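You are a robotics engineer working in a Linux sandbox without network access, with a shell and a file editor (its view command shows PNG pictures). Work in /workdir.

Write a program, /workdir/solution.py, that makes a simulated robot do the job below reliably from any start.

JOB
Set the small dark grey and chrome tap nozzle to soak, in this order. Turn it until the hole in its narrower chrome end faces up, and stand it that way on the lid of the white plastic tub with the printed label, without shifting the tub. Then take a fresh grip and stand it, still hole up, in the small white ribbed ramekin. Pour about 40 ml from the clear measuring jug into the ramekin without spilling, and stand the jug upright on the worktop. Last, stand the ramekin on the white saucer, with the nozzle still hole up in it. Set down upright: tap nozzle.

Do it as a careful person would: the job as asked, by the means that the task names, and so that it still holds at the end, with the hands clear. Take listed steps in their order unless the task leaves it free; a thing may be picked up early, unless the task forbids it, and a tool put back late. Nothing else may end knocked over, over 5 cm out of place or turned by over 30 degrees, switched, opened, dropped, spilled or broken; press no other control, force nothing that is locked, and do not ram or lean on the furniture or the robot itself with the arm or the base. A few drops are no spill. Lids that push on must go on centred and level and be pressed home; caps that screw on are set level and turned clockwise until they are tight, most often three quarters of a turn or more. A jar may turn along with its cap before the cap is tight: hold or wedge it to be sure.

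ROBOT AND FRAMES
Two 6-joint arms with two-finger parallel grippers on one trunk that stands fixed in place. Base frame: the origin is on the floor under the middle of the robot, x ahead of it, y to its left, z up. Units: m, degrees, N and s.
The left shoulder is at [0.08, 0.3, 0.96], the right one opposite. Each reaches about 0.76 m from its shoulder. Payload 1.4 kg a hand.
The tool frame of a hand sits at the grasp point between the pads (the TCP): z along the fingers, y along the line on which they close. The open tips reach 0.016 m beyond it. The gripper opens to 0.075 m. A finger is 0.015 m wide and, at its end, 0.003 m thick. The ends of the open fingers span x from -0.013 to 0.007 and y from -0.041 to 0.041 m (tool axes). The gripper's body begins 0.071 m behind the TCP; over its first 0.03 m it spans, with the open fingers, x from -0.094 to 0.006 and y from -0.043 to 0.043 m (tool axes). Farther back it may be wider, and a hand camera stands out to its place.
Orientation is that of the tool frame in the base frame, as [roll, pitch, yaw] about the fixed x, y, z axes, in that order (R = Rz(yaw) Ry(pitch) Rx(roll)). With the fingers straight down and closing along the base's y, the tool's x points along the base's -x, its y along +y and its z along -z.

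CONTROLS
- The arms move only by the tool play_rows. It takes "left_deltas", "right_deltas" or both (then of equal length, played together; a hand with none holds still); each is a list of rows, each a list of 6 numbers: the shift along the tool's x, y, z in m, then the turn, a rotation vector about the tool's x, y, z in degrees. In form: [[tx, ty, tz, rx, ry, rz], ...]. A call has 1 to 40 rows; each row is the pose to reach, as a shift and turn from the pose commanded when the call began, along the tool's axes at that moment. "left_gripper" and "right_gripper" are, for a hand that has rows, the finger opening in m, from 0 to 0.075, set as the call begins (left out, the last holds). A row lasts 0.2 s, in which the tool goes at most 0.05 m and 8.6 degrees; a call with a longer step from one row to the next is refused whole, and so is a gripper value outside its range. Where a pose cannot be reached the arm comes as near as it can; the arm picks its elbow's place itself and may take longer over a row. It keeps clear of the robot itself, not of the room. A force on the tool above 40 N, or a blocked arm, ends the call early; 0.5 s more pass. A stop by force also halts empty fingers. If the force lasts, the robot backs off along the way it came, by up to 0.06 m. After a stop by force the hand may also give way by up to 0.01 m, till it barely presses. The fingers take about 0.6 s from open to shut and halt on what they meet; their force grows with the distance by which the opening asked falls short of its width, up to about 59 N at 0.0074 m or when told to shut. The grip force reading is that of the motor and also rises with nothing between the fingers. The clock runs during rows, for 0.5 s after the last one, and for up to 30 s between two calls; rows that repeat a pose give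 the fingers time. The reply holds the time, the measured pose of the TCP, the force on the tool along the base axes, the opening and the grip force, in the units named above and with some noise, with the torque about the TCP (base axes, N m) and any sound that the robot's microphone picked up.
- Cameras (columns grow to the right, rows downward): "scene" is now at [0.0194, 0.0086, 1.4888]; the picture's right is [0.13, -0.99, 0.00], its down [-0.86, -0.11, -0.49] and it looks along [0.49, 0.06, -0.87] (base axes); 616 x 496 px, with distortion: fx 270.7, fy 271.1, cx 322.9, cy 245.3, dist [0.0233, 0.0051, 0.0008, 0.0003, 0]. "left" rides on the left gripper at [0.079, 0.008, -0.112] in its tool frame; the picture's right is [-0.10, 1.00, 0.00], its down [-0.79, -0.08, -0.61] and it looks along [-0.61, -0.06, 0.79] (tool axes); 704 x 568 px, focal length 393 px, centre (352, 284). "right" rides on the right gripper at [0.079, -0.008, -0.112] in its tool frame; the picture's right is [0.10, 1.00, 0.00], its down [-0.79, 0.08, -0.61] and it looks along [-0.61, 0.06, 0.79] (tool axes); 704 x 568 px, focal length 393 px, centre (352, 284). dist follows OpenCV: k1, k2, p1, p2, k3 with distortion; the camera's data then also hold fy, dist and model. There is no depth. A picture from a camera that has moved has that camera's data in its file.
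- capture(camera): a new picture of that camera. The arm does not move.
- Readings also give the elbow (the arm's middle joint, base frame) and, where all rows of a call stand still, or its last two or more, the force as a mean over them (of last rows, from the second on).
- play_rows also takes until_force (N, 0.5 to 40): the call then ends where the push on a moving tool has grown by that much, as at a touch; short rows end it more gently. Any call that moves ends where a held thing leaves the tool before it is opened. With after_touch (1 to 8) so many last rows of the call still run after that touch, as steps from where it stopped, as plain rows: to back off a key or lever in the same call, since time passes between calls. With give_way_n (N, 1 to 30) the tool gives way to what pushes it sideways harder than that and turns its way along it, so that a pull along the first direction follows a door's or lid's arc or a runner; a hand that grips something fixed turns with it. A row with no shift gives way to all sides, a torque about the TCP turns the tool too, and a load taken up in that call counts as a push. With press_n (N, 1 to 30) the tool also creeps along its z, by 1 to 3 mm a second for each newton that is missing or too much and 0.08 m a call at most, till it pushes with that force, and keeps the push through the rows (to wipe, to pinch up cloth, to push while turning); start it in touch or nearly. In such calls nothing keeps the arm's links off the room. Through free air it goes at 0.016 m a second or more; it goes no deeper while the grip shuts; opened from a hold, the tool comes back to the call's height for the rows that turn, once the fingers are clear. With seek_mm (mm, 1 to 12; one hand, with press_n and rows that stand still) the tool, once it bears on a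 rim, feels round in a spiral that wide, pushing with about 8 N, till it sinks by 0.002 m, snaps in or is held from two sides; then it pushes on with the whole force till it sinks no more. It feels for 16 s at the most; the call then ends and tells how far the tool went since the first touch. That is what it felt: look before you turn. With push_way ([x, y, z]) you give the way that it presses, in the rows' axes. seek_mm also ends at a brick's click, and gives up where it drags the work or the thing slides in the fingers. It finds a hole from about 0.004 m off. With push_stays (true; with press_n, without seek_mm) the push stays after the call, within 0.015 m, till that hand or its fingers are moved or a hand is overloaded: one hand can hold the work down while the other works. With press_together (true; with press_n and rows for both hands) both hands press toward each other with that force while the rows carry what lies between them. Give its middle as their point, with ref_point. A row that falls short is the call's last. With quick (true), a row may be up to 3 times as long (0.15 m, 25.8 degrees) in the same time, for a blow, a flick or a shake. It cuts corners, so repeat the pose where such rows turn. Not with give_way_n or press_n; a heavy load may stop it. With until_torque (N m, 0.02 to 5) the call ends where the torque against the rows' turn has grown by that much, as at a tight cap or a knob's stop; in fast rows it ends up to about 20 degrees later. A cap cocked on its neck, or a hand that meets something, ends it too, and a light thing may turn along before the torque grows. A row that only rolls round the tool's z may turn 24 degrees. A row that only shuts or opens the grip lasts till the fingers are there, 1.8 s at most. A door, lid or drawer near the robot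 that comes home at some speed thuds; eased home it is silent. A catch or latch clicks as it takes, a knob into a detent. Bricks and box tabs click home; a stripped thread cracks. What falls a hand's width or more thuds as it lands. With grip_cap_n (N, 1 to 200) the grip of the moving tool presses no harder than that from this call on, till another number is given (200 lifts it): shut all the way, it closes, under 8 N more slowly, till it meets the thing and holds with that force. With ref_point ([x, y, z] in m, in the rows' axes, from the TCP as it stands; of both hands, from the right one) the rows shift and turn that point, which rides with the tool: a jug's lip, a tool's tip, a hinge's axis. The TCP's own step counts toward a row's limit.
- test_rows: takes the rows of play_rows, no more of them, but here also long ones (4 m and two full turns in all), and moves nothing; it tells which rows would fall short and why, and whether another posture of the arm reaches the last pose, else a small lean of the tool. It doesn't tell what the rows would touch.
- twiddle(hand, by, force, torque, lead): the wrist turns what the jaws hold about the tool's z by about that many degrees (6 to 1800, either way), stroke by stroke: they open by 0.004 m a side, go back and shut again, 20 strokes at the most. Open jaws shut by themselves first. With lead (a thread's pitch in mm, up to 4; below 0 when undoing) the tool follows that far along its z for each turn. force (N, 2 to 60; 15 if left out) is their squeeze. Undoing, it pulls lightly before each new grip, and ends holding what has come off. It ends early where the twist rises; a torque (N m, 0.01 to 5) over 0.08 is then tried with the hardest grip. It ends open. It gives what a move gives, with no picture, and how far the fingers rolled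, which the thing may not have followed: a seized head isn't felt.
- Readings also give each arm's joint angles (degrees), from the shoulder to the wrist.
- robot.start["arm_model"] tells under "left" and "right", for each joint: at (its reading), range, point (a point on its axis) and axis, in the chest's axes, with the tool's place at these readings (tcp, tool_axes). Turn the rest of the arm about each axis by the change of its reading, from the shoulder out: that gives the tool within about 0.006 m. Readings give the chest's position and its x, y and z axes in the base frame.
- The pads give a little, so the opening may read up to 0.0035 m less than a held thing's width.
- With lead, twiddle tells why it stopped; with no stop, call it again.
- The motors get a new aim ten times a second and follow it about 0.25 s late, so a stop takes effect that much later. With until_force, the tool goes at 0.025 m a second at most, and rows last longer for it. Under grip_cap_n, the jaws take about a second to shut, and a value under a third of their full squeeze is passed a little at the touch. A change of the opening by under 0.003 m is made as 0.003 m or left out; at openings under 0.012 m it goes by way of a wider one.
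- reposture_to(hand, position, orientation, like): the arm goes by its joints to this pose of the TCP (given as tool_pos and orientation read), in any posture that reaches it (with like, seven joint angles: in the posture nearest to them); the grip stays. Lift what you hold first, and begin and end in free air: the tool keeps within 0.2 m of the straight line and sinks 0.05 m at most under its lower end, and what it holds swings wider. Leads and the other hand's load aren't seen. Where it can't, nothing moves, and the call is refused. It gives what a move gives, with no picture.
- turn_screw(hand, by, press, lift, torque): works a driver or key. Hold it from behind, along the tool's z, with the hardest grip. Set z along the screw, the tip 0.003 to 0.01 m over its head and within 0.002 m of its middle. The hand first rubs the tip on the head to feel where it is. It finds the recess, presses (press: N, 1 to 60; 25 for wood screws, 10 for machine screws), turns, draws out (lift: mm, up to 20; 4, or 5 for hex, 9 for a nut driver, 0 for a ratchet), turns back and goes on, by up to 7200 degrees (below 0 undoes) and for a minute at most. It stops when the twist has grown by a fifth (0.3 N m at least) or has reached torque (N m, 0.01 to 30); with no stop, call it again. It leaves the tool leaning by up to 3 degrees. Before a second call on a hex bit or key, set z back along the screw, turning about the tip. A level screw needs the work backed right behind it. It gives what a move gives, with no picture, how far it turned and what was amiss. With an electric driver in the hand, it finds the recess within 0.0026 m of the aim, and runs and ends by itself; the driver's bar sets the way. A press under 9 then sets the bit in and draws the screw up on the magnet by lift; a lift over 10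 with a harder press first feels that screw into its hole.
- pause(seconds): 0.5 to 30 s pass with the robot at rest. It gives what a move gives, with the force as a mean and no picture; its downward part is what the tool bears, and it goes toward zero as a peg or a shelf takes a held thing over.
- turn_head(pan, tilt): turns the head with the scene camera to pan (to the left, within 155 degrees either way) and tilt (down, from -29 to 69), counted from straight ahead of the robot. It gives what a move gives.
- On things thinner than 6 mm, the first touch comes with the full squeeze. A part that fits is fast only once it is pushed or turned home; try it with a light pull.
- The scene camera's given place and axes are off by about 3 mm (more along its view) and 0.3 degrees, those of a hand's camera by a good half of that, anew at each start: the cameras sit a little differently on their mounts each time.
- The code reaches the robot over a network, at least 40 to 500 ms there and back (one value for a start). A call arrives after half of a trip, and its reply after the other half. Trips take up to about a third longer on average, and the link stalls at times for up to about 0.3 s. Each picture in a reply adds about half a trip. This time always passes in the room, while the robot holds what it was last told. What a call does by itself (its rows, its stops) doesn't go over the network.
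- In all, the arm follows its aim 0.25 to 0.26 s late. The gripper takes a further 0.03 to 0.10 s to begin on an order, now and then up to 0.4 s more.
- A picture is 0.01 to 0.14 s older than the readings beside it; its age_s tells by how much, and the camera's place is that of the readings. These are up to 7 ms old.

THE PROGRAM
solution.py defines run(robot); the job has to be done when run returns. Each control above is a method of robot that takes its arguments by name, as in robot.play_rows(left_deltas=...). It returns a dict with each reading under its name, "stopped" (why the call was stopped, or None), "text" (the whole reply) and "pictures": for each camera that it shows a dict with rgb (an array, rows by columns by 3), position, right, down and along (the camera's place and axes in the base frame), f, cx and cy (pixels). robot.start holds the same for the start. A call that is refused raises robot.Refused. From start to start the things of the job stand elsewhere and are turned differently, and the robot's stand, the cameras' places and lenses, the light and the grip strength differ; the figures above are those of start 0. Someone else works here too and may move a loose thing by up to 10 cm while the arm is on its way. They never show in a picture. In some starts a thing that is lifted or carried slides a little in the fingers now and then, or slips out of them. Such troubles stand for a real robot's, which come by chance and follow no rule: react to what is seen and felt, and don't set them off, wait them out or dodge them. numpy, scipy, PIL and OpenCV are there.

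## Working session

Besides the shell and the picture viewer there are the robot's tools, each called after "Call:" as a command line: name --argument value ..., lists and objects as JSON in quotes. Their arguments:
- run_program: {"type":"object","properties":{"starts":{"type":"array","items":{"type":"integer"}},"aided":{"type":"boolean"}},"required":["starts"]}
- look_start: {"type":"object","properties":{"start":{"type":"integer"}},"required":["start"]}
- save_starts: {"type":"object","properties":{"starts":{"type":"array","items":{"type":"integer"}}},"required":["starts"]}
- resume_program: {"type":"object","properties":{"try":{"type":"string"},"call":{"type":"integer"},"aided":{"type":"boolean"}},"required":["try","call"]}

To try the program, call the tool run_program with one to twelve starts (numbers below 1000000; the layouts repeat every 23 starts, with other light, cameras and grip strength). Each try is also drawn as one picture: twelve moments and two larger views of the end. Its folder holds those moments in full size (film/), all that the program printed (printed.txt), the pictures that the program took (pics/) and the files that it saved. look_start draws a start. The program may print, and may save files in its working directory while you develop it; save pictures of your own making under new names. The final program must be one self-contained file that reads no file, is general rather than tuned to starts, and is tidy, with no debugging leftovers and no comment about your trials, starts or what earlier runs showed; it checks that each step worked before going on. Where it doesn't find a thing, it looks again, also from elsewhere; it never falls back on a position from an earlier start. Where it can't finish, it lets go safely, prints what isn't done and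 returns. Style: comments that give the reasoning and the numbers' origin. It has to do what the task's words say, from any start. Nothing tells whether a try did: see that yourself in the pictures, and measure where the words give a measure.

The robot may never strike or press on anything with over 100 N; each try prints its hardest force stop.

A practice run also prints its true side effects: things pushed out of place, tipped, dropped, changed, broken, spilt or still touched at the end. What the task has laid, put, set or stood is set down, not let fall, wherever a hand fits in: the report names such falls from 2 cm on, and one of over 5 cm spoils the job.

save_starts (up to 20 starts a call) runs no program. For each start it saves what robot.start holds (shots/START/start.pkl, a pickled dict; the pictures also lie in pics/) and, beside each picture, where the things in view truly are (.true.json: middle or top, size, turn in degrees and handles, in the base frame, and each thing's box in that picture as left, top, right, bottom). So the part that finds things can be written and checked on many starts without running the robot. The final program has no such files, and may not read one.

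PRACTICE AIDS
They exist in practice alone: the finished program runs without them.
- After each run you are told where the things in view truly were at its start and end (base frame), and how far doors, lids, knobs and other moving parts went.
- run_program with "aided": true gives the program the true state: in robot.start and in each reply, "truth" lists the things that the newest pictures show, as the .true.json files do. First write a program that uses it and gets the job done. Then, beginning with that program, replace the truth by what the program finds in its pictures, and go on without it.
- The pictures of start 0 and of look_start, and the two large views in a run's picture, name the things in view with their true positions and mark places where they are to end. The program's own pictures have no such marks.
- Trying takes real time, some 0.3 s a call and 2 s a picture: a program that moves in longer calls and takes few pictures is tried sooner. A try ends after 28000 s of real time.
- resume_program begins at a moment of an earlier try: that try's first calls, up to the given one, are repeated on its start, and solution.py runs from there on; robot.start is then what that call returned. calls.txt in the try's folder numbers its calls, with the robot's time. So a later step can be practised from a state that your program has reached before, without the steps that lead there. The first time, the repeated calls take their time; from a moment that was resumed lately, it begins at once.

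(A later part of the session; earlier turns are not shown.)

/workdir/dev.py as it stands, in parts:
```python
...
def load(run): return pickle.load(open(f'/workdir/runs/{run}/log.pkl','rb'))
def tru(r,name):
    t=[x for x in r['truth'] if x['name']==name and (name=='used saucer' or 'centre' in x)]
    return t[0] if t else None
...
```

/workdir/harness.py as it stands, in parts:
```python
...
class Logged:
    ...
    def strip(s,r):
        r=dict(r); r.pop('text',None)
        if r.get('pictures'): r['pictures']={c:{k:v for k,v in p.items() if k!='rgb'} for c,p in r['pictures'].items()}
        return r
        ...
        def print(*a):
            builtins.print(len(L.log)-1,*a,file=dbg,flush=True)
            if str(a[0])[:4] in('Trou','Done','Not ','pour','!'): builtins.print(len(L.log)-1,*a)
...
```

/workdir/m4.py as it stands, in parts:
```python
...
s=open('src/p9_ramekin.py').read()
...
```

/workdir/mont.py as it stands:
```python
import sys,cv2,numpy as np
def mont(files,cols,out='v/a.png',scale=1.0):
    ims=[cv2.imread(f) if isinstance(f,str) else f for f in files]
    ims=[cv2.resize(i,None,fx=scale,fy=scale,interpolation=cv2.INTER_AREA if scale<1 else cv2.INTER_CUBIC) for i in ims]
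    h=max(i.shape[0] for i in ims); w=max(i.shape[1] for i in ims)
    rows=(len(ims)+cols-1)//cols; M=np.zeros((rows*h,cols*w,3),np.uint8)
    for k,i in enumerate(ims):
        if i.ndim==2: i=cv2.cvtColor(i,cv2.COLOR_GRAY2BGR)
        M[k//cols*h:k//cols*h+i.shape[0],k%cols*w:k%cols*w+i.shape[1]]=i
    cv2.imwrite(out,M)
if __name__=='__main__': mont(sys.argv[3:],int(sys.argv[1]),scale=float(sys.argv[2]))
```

```bash
cd /workdir; uptime; free -m | head -2; for d in runs/030* runs/03[5-7]*; do echo $d $(stat -c %y $d/log.pkl | cut -c12-19) $(ls $d/pics | grep -c png) $(wc -l < $d/calls.txt); done; cat > t101.py <<'E'
from dev import *
for d in sorted(sum((glob.glob('runs/'+a+'*') for a in sys.argv[1:]),[])):
    log,_=pickle.load(open(d+'/log.pkl','rb')); r=s=None
    for n,kw,x in log:
        if 'truth' in x:
            r=tru(x,'ramekin') or r; s=tru(x,'saucer') or s
    ls=[l for l in open(d+'/dbg.txt')]; st=[l for l in ls if ' stood ' in l][-1]; h=[l for l in ls if 'hold ramekin' in l]; pl=[l for l in ls if ' ramekin ' in l and 'merit' in l][-4:]
    pl=max(pl,key=lambda l:float(l.split()[-1])) if pl else ''
    print(d[5:],s['centre'][:2],((np.array(r['centre'])-s['centre'])*1e3).round(),'tilt',r['tilt'],'|',' '.join(pl.split()[2:6]),pl.split('put')[-1][:16],'|',h[-1].split('ramekin')[1].strip()[:70] if h else '')
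E
python3 t101.py 025 030 036 037
```

```text
 20:15:16 up 15:31,  0 users,  load average: 0.02, 0.08, 0.08
               total        used        free      shared  buff/cache   available
Mem:            3984         306        3706          13         192        3678
runs/030_start126 15:26:54 65 229
runs/030_start127 15:28:24 68 235
runs/030_start128 15:28:37 64 214
runs/030_start129 15:28:22 77 276
runs/030_start130 15:26:50 68 231
runs/030_start131 15:21:28 64 205
runs/030_start132 15:28:02 73 250
runs/030_start133 15:44:38 136 426
runs/030_start134 15:24:40 67 233
runs/030_start135 15:23:27 69 234
runs/035_start131 18:37:00 141 421
runs/035_start136 18:44:01 146 464
runs/035_start137 18:40:14 131 421
runs/036_start128 19:31:27 138 410
runs/036_start131 19:24:10 125 373
runs/036_start136 19:32:25 106 320
runs/037_start132 20:13:54 101 332
runs/037_start136 20:10:48 80 258
025_start118 [0.66, 0.028] [-1.  1. 19.] tilt 0 |   | [ 2.5527 -3.0451 -2.4163] [-5.9224 -0.9954 -2.4993] 0.52
025_start119 [0.655, -0.065] [ 1.  0. 19.] tilt 0 |   | [ 0.3643  1.6624 -0.7934] [ 0.9264 -1.5742  0.2765] 0.8
025_start120 [0.685, -0.087] [-133.  150.   13.] tilt 0 |   | 
025_start121 [0.66, -0.096] [ 1.  0. 19.] tilt 0 |   | [ 0.5205 -0.496   1.2902] [ 0.9644 -3.6458 -0.4765] 0.86
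025_start122 [0.732, -0.176] [ 3. -1. 21.] tilt 3 |   | [-1.4514 -0.1451 -0.0464] [-2.7394 -6.4316  1.5118] 0.78
025_start123 [0.605, -0.025] [ 0. -2. 19.] tilt 0 |   | [-0.7137 -1.2218  0.7896] [-2.2747 -0.3751  0.5628] 0.82
025_start124 [0.63, 0.0] [ 0.  1. 19.] tilt 0 |   | [0.3661 1.2694 0.7931] [-0.7548 -1.7366 -0.1763] 0.84
025_start125 [0.662, -0.029] [ 1.  0. 19.] tilt 0 |   | [ 0.5923 -4.4813 -1.8068] [-3.5315 -4.2419 -1.9648] 0.51
030_start126 [0.723, -0.094] [ 3.  0. 21.] tilt 3 |   | [-0.5106  3.0736 -1.2516] [ 0.1248 -1.1721  2.5303] 0.74
030_start127 [0.709, -0.077] [-1.  1. 19.] tilt 0 |   | [ 1.4266 -1.1341 -0.9429] [ 1.473  -2.1842  1.935 ] 0.39
030_start128 [0.68, 0.0] [ 2. -2. 21.] tilt 3 |   | [-2.3471  1.1558 -0.445 ] [-2.3207 -2.4284  2.4278] 0.82
030_start129 [0.677, -0.099] [ 1.  0. 19.] tilt 0 |   | [-0.0609  0.6773  0.77  ] [-1.5474 -1.8708  0.487 ] 0.88
030_start130 [0.699, -0.095] [ 4.  0. 22.] tilt 3 |   | [-0.1305  3.7652 -1.9046] [ 0.4745 -0.2029  3.3353] 0.76
030_start131 [0.673, 0.001] [ 2. -1. 21.] tilt 3 |   | [-0.0039 -0.214   0.7422] [2.3958 1.1718 0.0013] 0.72
030_start132 [0.709, -0.056] [-1.  0. 19.] tilt 0 |   | [-0.1441  4.1399 -1.4921] [ 0.6255 -2.1318  4.3229] 0.76
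030_start133 [0.63, 0.0] [ 1. -1. 19.] tilt 0 |   | [ 2.056   0.9878 -0.2044] [0.1619 0.5009 3.3267] 0.46
030_start134 [0.703, -0.054] [-1.  0. 19.] tilt 0 |   | [-0.5683  3.0684 -3.1565] [ 3.8641 -6.2355  1.9155] 0.64
030_start135 [0.627, -0.105] [-1. -1. 19.] tilt 0 |   | [ 0.5448 -0.5076  0.7331] [-0.1105 -1.444  -0.3123] 0.76
036_start128 [0.683, 0.001] [ 1.  0. 19.] tilt 0 | right 1 p60 d0.015  0.85 short 0.0  | [-0.3418 -1.6249 -0.5595] [-0.1205 -2.9146 -2.7275] 0.66
036_start131 [0.672, 0.0] [ 1.  0. 19.] tilt 0 | right 1 p57 d0.019  1.00 short 0.0  | [-0.5133  3.0795 -0.4857] [-0.5576 -1.899   2.0596] 0.77
036_start136 [0.609, -0.099] [-196.   67.   13.] tilt 0 |   | 
037_start132 [0.707, -0.054] [ 8.  0. 22.] tilt 4 | right -1 p60 d0.015  0.75 short 0.0  | [-1.1634  1.0554 -1.8259] [-0.2976 -4.5963  4.304 ] 0.62
037_start136 [0.609, -0.099] [ 1. -2. 21.] tilt 3 | right 1 p40 d0.022  1.00 short 0.0  | [ 0.322 -0.437  0.155] [-0.7706 -1.1125  0.5794] 0.74
```

```bash
cd /workdir; wc -l src/*.py; cp -r src bak/src8; cat src/p1_geom.py src/p2_view.py src/p3_shapes.py
```

```text
   167 src/p1_geom.py
   168 src/p2_view.py
   120 src/p3_shapes.py
   293 src/p4_world.py
   218 src/p4b_find.py
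   398 src/p5_motion.py
   406 src/p6_nozzle.py
   148 src/p7_jug.py
   173 src/p8_pour.py
   129 src/p9_ramekin.py
  2220 total
from collections import namedtuple
from copy import copy

import cv2
import numpy as np
from numpy.lib.stride_tricks import sliding_window_view
from scipy.ndimage import gaussian_filter1d, maximum_filter1d, minimum_filter
from scipy.spatial.transform import Rotation

# ---------------------------------------------------------------- geometry
# Lengths are in m and angles in radians, in the base frame unless said otherwise.
# A pose is a 4 x 4 matrix, and most helpers take whole stacks of them.

DEG = np.pi / 180
X, Y, Z = np.eye(3)


def unit(v):
    return v / np.maximum(np.linalg.norm(v, axis=-1, keepdims=True), 1e-12)


def level(azimuth):
    """The level unit vector with that azimuth."""
    return np.stack([np.cos(azimuth), np.sin(azimuth), np.zeros_like(azimuth)], -1)


def azimuth_of(v):
    return np.arctan2(v[..., 1], v[..., 0])


def wrap(angle):
    return (angle + np.pi) % (2 * np.pi) - np.pi


def angle_between(a, b):
    return np.arccos(np.clip((unit(a) * unit(b)).sum(-1), -1, 1))


def shift(v):
    v = np.asarray(v, float)
    pose = np.zeros(v.shape[:-1] + (4, 4)) + np.eye(4)
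    pose[..., :3, 3] = v
    return pose


def turn(rotvec, about=None):
    """The turn by a rotation vector, about the origin or about a given point."""
    rotvec = np.asarray(rotvec, float)
    pose = shift(0 * rotvec)
    matrices = Rotation.from_rotvec(rotvec.reshape(-1, 3)).as_matrix()
    pose[..., :3, :3] = matrices.reshape(rotvec.shape + (3,))
    return pose if about is None else shift(about) @ pose @ shift(-np.asarray(about))


def spin(axis, angle, about=None):
    return turn(np.asarray(angle, float)[..., None] * axis, about)


def rotvec_of(pose):
    rotvec = Rotation.from_matrix(pose[..., :3, :3].reshape(-1, 3, 3)).as_rotvec()
    return rotvec.reshape(pose.shape[:-2] + (3,))


def origin(pose):
    return pose[..., :3, 3]


def inverse(pose):
    back = shift(0 * origin(pose))
    back[..., :3, :3] = np.swapaxes(pose[..., :3, :3], -1, -2)
    return back @ shift(-origin(pose))


def carry(pose, points):
    """Points (n x 3) given in the frame of the pose, as seen from outside it."""
    return np.asarray(points) @ np.swapaxes(pose[..., :3, :3], -1, -2) + pose[..., None, :3, 3]


def nudge(pose, six):
    """The pose shifted by six[:3] and turned about its own origin by six[3:]."""
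    return shift(six[..., :3]) @ turn(six[..., 3:], origin(pose)) @ pose


def difference(pose, other):
    """The six numbers that nudge `other` onto `pose`."""
    return np.concatenate([origin(pose) - origin(other), rotvec_of(pose @ inverse(other))], -1)


def blend(start, end, count):
    """Poses along the straight way from start to end, both included; the way is the last stack axis."""
    six = difference(end, start)[..., None, :] * np.linspace(0, 1, count)[:, None]
    return nudge(start[..., None, :, :], six)


def raised_by(height, pose):
    return shift(np.asarray(height, float)[..., None] * Z) @ pose


def drawn_back(distance, tool):
    return tool @ shift(-np.asarray(distance, float)[..., None] * Z)


def grid(*axes):
    """All combinations of the given values, one flat array for each."""
    return [a.ravel() for a in np.meshgrid(*axes, indexing="ij")]


def pointing(azimuth, pitch, roll=0.0):
    """The tool's orientation: pitch 0 is straight down; at roll 0 the camera is on the low side."""
    return spin(Z, azimuth) @ spin(Y, np.pi - np.asarray(pitch)) @ spin(Z, roll)


# ---------------------------------------------------------------- kinematics
# Sizes as robot.start["arm_model"] gives them with the arm stretched out ahead.
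# The left arm is the mirror image of the right one, so a sign tells them apart.

SIDE = {"left": 1.0, "right": -1.0}
JOINTS = [0, 1, 3, 4, 5, 6]  # the third of the seven readings is a dummy
LOWEST = np.array([-148, -88, 2, -88, 2, -118]) * DEG
HIGHEST = np.array([173, 118, 175, 88, 178, 118]) * DEG
SHOULDER_OFFSET, UPPER_ARM, WRIST_LINK = 0.02, 0.264, 0.074
FOREARM = np.array([0.245, 0.0, 0.06])
WRIST_TO_TCP = np.array([0.044, 0.0, 0.1663])  # tool axes


def arm_base(hand):
    return np.array([0.06, 0.3 * SIDE[hand], 0.96])


def forward(hand, q):
    """The tool's pose, and the places of the elbow and the two wrist joints."""
    sign = -SIDE[hand]
    q = np.moveaxis(q, -1, 0)
    elbow = (shift(arm_base(hand)) @ spin(Z, sign * q[0]) @ shift(SHOULDER_OFFSET * X)
             @ spin(Y, q[1]) @ shift(UPPER_ARM * Z))
    forearm_end = elbow @ spin(Y, q[2] - np.pi / 2) @ shift(FOREARM)
    wrist = forearm_end @ spin(Y, q[3]) @ shift(WRIST_LINK * X)
    tool = (wrist @ spin(Z, sign * (np.pi / 2 - q[4])) @ spin(X, sign * q[5])
            @ spin(Y, np.pi / 2) @ shift(WRIST_TO_TCP))
    return tool, np.stack([origin(elbow), origin(forearm_end), origin(wrist)], -2)


def backward(hand, tool):
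    """Joint angles with the elbow up, and how much farther the arm could stretch (below 0: too far)."""
    sign = -SIDE[hand]
    wrist = origin(tool @ shift(-WRIST_TO_TCP)) - arm_base(hand)
    heading = azimuth_of(wrist)
    local = spin(Z, -heading) @ tool
    fingers = local[..., :3, 2]
    pitch = np.arctan2(-fingers[..., 2], fingers[..., 0])
    pitch = np.where(pitch < -np.pi / 2, pitch + 2 * np.pi, pitch)
    yaw = np.arcsin(np.clip(fingers[..., 1], -1, 1))
    rest = spin(Z, -yaw) @ spin(Y, -pitch) @ local
    roll = np.arctan2(rest[..., 2, 1], rest[..., 1, 1])
    ahead = np.hypot(wrist[..., 0], wrist[..., 1]) - SHOULDER_OFFSET - WRIST_LINK * np.cos(pitch)
    above = wrist[..., 2] + WRIST_LINK * np.sin(pitch)
    span, forearm = np.hypot(ahead, above), np.linalg.norm(FOREARM)
    cosine = (span ** 2 - UPPER_ARM ** 2 - forearm ** 2) / (2 * UPPER_ARM * forearm)
    bend = np.arccos(np.clip(cosine, -1, 1))
    shoulder = (np.arctan2(ahead, above)
                - np.arctan2(forearm * np.sin(bend), UPPER_ARM + forearm * np.cos(bend)))
    elbow = bend + np.arctan2(FOREARM[2], FOREARM[0])
    q = [sign * heading, shoulder, elbow, pitch - shoulder - elbow + np.pi / 2,
         np.pi / 2 - sign * yaw, sign * roll]
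    return np.stack(q, -1), UPPER_ARM + forearm - span


# ---------------------------------------------------------------- pictures
# Everything is measured in one way: a model's outline is drawn into the picture, the nearest
# edges are sought across it, and the model's numbers are moved until the two agree.

def sample(image, uv):
    """The image's values at pixel places, interpolated."""
    flat = np.clip(uv, -9, 9999).astype(np.float32).reshape(-1, 2)
    rows = -(-len(flat) // 1024)  # remap takes at most 32767 places a row
    table = np.resize(flat, (max(rows, 1), 1024, 2))
    values = cv2.remap(image, table, None, cv2.INTER_LINEAR, borderMode=cv2.BORDER_CONSTANT)
    return values.reshape((-1,) + image.shape[2:])[:len(flat)].reshape(uv.shape[:-1] + image.shape[2:])


def blur(image, sigma):
    return cv2.GaussianBlur(image, (0, 0), sigma)


def circle(radius, height, count=120):
    return radius * level(np.arange(count) * 2 * np.pi / count) + height * Z


def solid(rings):
    """Points on a body of revolution that is given as (radius, height) pairs."""
    return np.vstack([circle(*ring) for ring in rings])


def across(tangents):
    return unit(np.stack([tangents[:, 1], -tangents[:, 0]], -1))


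class View:
    """One picture. `given` is the camera's pose as told, `pose` the best estimate of it."""

    def __init__(self, camera, picture):
        self.camera = camera
        self.rgb = picture["rgb"].astype(np.float32)
        self.grey = blur(self.rgb.mean(2), 0.7)
        self.given = shift(picture["position"])
        axes = np.array([picture["right"], picture["down"], picture["along"]]).T
        self.given[:3, :3] = Rotation.from_matrix(axes).as_matrix()
        self.pose = self.given
        self.focal = np.array([picture["f"], picture.get("fy", picture["f"])])
        self.middle = np.array([picture["cx"], picture["cy"]]) - 0.5  # pixel centres are whole numbers
        self.distortion = picture.get("dist", np.zeros(5))
        self.free = np.zeros(self.grey.shape, np.uint8)  # 1 where nothing of the robot is in the way
        self.free[4:-4, 4:-4] = 1

    def project(self, points, pose=None):
        local = carry(inverse(self.pose if pose is None else pose), points)
        x, y = np.moveaxis(np.clip(local[..., :2] / np.maximum(local[..., 2:], 1e-3), -3, 3), -1, 0)
        k1, k2, p1, p2, k3 = self.distortion
        r2 = x * x + y * y
        radial = 1 + r2 * (k1 + r2 * (k2 + r2 * k3))
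        bent = [x * radial + 2 * p1 * x * y + p2 * (r2 + 2 * x * x),
                y * radial + 2 * p2 * x * y + p1 * (r2 + 2 * y * y)]
        return np.stack(bent, -1) * self.focal + self.middle

    def in_front(self, points):
        return bool((carry(inverse(self.pose), points)[:, 2] > 0.015).all())

    def cover(self, points, margin=0, pose=None):
        """A mask of the picture's part that a convex body covers, widened by a margin in pixels."""
        mask = np.zeros_like(self.free)
        pose = self.pose if pose is None else pose
        points = points[carry(inverse(pose), points)[:, 2] > 0.005]
        if len(points) > 2:
            hull = cv2.convexHull(np.round(self.project(points, pose)).astype(np.int32))
            cv2.fillConvexPoly(mask, hull, 1)
            if margin:
                cv2.polylines(mask, [hull], True, int(margin > 0), 2 * abs(margin))
        return mask

    def outline(self, points, pose, camera=None):
        """Evenly spaced points on a convex body's silhouette, in its own frame, with outward normals."""
        uv = self.project(carry(pose, points), camera)
        corners = cv2.convexHull(uv.astype(np.float32), returnPoints=False)[:, 0]
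        corners = np.append(corners, corners[0])
        sides = np.diff(uv[corners], axis=0)
        walked = np.append(0, np.cumsum(np.linalg.norm(sides, axis=1) + 1e-9))
        stops = np.linspace(0, walked[-1], int(np.clip(walked[-1] / 4, 32, 200)), endpoint=False)
        side = np.searchsorted(walked, stops, "right") - 1
        part = ((stops - walked[side]) / np.diff(walked)[side])[:, None]
        return points[corners[side]] * (1 - part) + points[corners[side + 1]] * part, across(sides[side])

    def edges(self, uv, normals, reach, kind):
        """Offset and strength of the best edge across each point, the nearer ones preferred.

        kind: "light" or "dark" for a body lighter or darker than its ground, "either", or "line"
        for a thin light line. Strength is in grey levels.
        """
        steps = np.arange(-reach - 3, reach + 3.1, 0.5)
        along = np.stack([-normals[:, 1], normals[:, 0]], -1)[:, None]
        places = uv[:, None] + normals[:, None] * steps[:, None]
        cut = sum(sample(self.grey, places + side * along) for side in (-1.2, 0, 1.2)) / 3
        if kind == "line":
            response = cut[:, 6:-6] - (cut[:, :-12] + cut[:, 12:]) / 2 - np.abs(cut[:, :-12] - cut[:, 12:]) / 4
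        else:
            fall = cut[:, 4:-8] - cut[:, 8:-4]
            response = {"light": fall, "dark": -fall, "either": np.abs(fall)}[kind]
        steps = steps[6:-6]
        response = response * (sample(self.free, places[:, 6:-6]) > 0)
        best = np.clip((response * np.exp(-0.5 * (steps / reach) ** 2)).argmax(1), 1, len(steps) - 2)
        before, peak, after = (response[np.arange(len(uv)), best + k] for k in (-1, 0, 1))
        fine = np.clip((before - after) / np.minimum(2 * (before - 2 * peak + after), -1e-6), -1, 1)
        return steps[best] + 0.5 * fine, peak


class Trace:
    """Outline points of one thing in one view; pixels(x) tells where they fall for the numbers x."""

    def __init__(self, name, view, pixels, normals, kind, contrast=10.0, within=1.3):
        self.name, self.view, self.pixels, self.normals = name, view, pixels, normals
        self.kind, self.contrast, self.within = kind, contrast, within

    def share(self, x, least):
        """The share of the points that lie on edges, counting at least so many points."""
        if not len(self.normals):
            return 0.0
        offset, strength = self.view.edges(self.pixels(x), self.normals, 3, self.kind)
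        return np.sum((np.abs(offset) < self.within) & (strength > self.contrast)) / max(len(offset), least)


def fit(traces, start, covariance, reaches, mean=None):
    """Fit numbers x, with a Gaussian prior, so that the outlines traces(x) lie on edges.

    The search narrows through `reaches` (pixels). Returns x, its covariance, and for each traced
    thing how many points were in view and how many of them ended on an edge.
    """
    x = np.array(start, float)
    mean = x.copy() if mean is None else mean
    prior = np.linalg.inv(covariance)
    information, support = prior, {}
    for reach in reaches:
        parts = [t for t in traces(x) if len(t.normals)]
        if not parts:
            return x, np.linalg.inv(information), {}
        found = [t.view.edges(t.pixels(x), t.normals, reach, t.kind) for t in parts]
        strong = np.concatenate([strength > t.contrast for t, (_, strength) in zip(parts, found)])

        def depths(numbers):
            return np.concatenate([(t.pixels(numbers) * t.normals).sum(1) for t in parts])

        here = depths(x)
        goal = here + np.concatenate([offset for offset, _ in found])
        slope = np.array([(depths(x + 1e-5 * e) - here) / 1e-5 for e in np.eye(len(x))]).T
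        step = np.zeros(len(x))
        scale = max(reach / 4, 0.7)
        for _ in range(5):
            # Cauchy weights shed wrong edges. Neighbouring points err alike, so each counts as
            # no better than 1.5 px, though it is found to a fifth of a pixel.
            miss = here + slope @ step - goal
            weight = strong / (1 + (miss / scale) ** 2) / max(scale, 1.5) ** 2
            information = slope.T @ (slope * weight[:, None]) + prior
            step -= np.linalg.solve(information, slope.T @ (weight * miss) + prior @ (x + step - mean))
        within = np.concatenate([np.full(len(t.normals), t.within) for t in parts])
        hits = strong & (np.abs(depths(x + step) - goal) < within)
        x = x + step
        names = np.concatenate([[t.name] * len(t.normals) for t in parts])
        support = {t.name: (int((names == t.name).sum()), int(hits[names == t.name].sum())) for t in parts}
    return x, np.linalg.inv(information), support


def share(support, name, least=20):
    """The share of a thing's outline that lay on edges; 0 if too little of it was in view."""
    points, hits = support.get(name, (0, 0))
    return hits / max(points, least)


# ---------------------------------------------------------------- shapes
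# Sizes were measured by fitting outlines to close pictures of the things and of the hand.

WORKTOP = 0.85

# The white things, as (radius, height) rings of their silhouettes; the last ring is the top edge.
RINGS = {
    "bowl": [(0.0349, 0.0), (0.0603, 0.0318), (0.0949, 0.083), (0.0945, 0.0845)],
    "tub": [(0.0411, 0.0007), (0.0473, 0.0797), (0.0479, 0.0924), (0.0468, 0.0941)],
    "ramekin": [(0.0429, 0.0009), (0.0452, 0.0438), (0.0449, 0.0453)],
    "saucer": [(0.0752, 0.0183), (0.0747, 0.0195)],
}
BODIES = {name: solid(rings) for name, rings in RINGS.items()}

# The jug's frame has x toward the handle. Its rim is a circle that bulges out into the spout.
JUG_HEIGHT, JUG_RADIUS, JUG_FOOT, SPOUT, SPOUT_WIDTH = 0.144, 0.0584, 0.049, 0.0118, 17.3 * DEG
AROUND = np.arange(-180, 180, 3) * DEG
JUG_RIM = (level(AROUND + np.pi) * (JUG_RADIUS + SPOUT * np.exp(-(AROUND / SPOUT_WIDTH) ** 2))[:, None]
           + JUG_HEIGHT * Z)
LIP = np.array([-JUG_RADIUS - SPOUT, 0.0, JUG_HEIGHT])
HANDLE = np.array([(0.07, 0, 0.134), (0.085, 0, 0.132)] + [(0.094, 0, z) for z in np.arange(0.04, 0.125, 0.016)])

# The nozzle's frame has z from the middle of the grey spray face to the hole. Its convex parts are
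# the grey band, the chrome cone and neck, and the thread.
NOZZLE_PARTS = [solid(rings) for rings in (
    [(0.0183, 0.0), (0.0198, 0.0015), (0.0198, 0.016), (0.0192, 0.0165)],
    [(0.0185, 0.0165), (0.0185, 0.021), (0.0128, 0.036)],
    [(0.0128, 0.036), (0.0128, 0.043)],
    [(0.0145, 0.0425), (0.016, 0.0435), (0.016, 0.056), (0.015, 0.057)])]
NOZZLE_LENGTH = 0.057
LOOPS = {"hole": (circle(0.0099, NOZZLE_LENGTH, 40), "dark"), "rim": (circle(0.0452, 0.0445, 60), "light")}
LYING = shift(0.0187 * Z) @ spin(Y, 95.5 * DEG) @ shift(-0.029 * Z)  # resting on its band and its thread
RAMEKIN_INSIDE = 0.038
SEATS = {"bowl": 0.007, "tub": 0.095, "ramekin": 0.008, "saucer": 0.006}  # how high each bears a thing

BODIES["nozzle"] = np.vstack(NOZZLE_PARTS)
BODIES["jug"] = np.vstack([circle(JUG_FOOT, 0.0), JUG_RIM])
TOP_EDGES = {name: body[-120::5] for name, body in BODIES.items()}

# A finger's corners in the tool frame, y counted outward from its pad: the outer edge from the
# tip to the shoulder, the inner edge from the tip to the root, and the tip's other corner.
FINGER = np.array([(0.0061, 0.0025, 0.0159), (0.0082, 0.0061, -0.0138), (0.0079, 0.0201, -0.0468),
                   (-0.005, 0.0, 0.0163), (-0.0263, 0.0003, -0.0098), (-0.0535, 0.0025, -0.0395),
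                   (0.0052, 0.0, 0.016)])
FINGER_ROOT = np.array([(0.008, 0.0, -0.071), (0.008, 0.024, -0.071),
                        (-0.07, 0.0, -0.071), (-0.07, 0.024, -0.071)])
PALM = np.stack(grid([-0.094, 0.004], [-0.046, 0.046], [-0.1, -0.064]), -1)
OPEN = 0.075


def finger(gap, side, corners=FINGER):
    return (corners + gap / 2 * Y) * [1, side, 1]


def hand_parts(gap):
    """The convex parts of a hand that its camera sees."""
    return [PALM] + [finger(gap, side, np.vstack([FINGER, FINGER_ROOT])) for side in (-1, 1)]


# ---- for keeping clear: things are what lies under a profile, the robot and its load are balls

def distance_table(profile):
    """Signed distance from a round thing, by millimetres of height (rows) and of radius (columns)."""
    inside = np.zeros((400, 400), np.uint8)
    corners = [(0, 0)] + profile + [(profile[-1][0], 0)]
    cv2.fillPoly(inside, [np.round(np.array(corners) * 1000).astype(np.int32)], 1)
    outward, inward = (cv2.distanceTransform(m, cv2.DIST_L2, cv2.DIST_MASK_PRECISE) for m in (1 - inside, inside))
    return (outward - inward) / 1000


PROFILES = {
    "bowl": [(0, 0.007), (0.029, 0.007), (0.056, 0.033), (0.091, 0.085), (0.095, 0.085)],
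    "tub": [(0, 0.095), (0.048, 0.095)],
    "ramekin": [(0, 0.008), (0.036, 0.008), (0.04, 0.046), (0.045, 0.046)],
    "saucer": [(0, 0.006), (0.04, 0.007), (0.075, 0.02)],
    "jug": [(0, 0.04), (0.05, 0.04), (0.057, 0.145), (0.06, 0.145)],
    "handle": [(0, 0.14), (0.013, 0.14)],
    "nozzle": [(0, NOZZLE_LENGTH), (0.017, NOZZLE_LENGTH), (0.017, 0.025), (0.02, 0.02)],
}
DISTANCES = {name: distance_table(profile) for name, profile in PROFILES.items()}


def balls(centres, radius):
    centres = np.reshape(centres, (-1, 3))
    return np.column_stack([centres, np.full(len(centres), radius)])


def hand_balls(gap):
    """A hand as balls (x, y, z, radius) in the tool frame: fingers, palm, motor, camera and its stalk."""
    z = np.linspace(0.016, -0.064, 11)
    thickness = np.interp(-z, [-0.016, 0.014, 0.047, 0.064], [0.003, 0.007, 0.02, 0.022])
    back = np.linspace(-0.006, -0.094, 11)  # the hollow back of a finger counts as filled
    front = np.full(len(z), 0.007)
    sections = [(front, 0 * z), (front, thickness), (back, 0 * z), (back, thickness), ((back + front) / 2, thickness)]
    skin = np.vstack([np.column_stack([x, y, z]) for x, y in sections])
    return np.vstack([balls([finger(gap, side, skin) for side in (-1, 1)], 0.0),
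                      balls(np.stack(grid([-0.078, -0.044, -0.01], [-0.028, 0, 0.028], [-0.087]), -1), 0.018),
                      balls([(-0.044, 0, -0.125)], 0.034), balls([(-0.083, 0, -0.113)], 0.018),
                      balls([(0.086, -0.008, -0.118), (0.086, 0.008, -0.118)], 0.018),
                      balls([(x, 0, -0.121) for x in (0.0, 0.02, 0.04, 0.06)], 0.008)])


def arm_balls(joints):
    """The forearm and the wrist as balls, from the places of their joints."""
    elbow, forearm_end, wrist = np.moveaxis(joints, -2, 0)
    centres = [elbow + part * (forearm_end - elbow) for part in (0, 0.25, 0.5, 0.75, 1)] + [wrist]
    return np.stack(centres, -2), np.full(6, 0.042)


LOADS = {
    "nozzle": np.vstack([balls(circle(0.017, 0.003, 8), 0.003), balls([(0, 0, 0.042)], 0.016)]),
    "ramekin": balls([circle(0.04, z, 16) for z in (0.005, 0.04)], 0.005),
    "jug": np.vstack([balls([circle(np.interp(z, [0, JUG_HEIGHT], [JUG_FOOT, JUG_RADIUS]) - 0.003, z, 16)
                             for z in np.linspace(0.003, JUG_HEIGHT - 0.003, 6)], 0.003),
                      balls(LIP, 0.001), balls(HANDLE, 0.01)]),
}
# Weight (N) and height of the middle of weight, as reckoned from how far each makes an arm sag.
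WEIGHTS = {"nozzle": (0.5, 0.025), "ramekin": (2.0, 0.02), "jug": (3.0, 0.045)}
```

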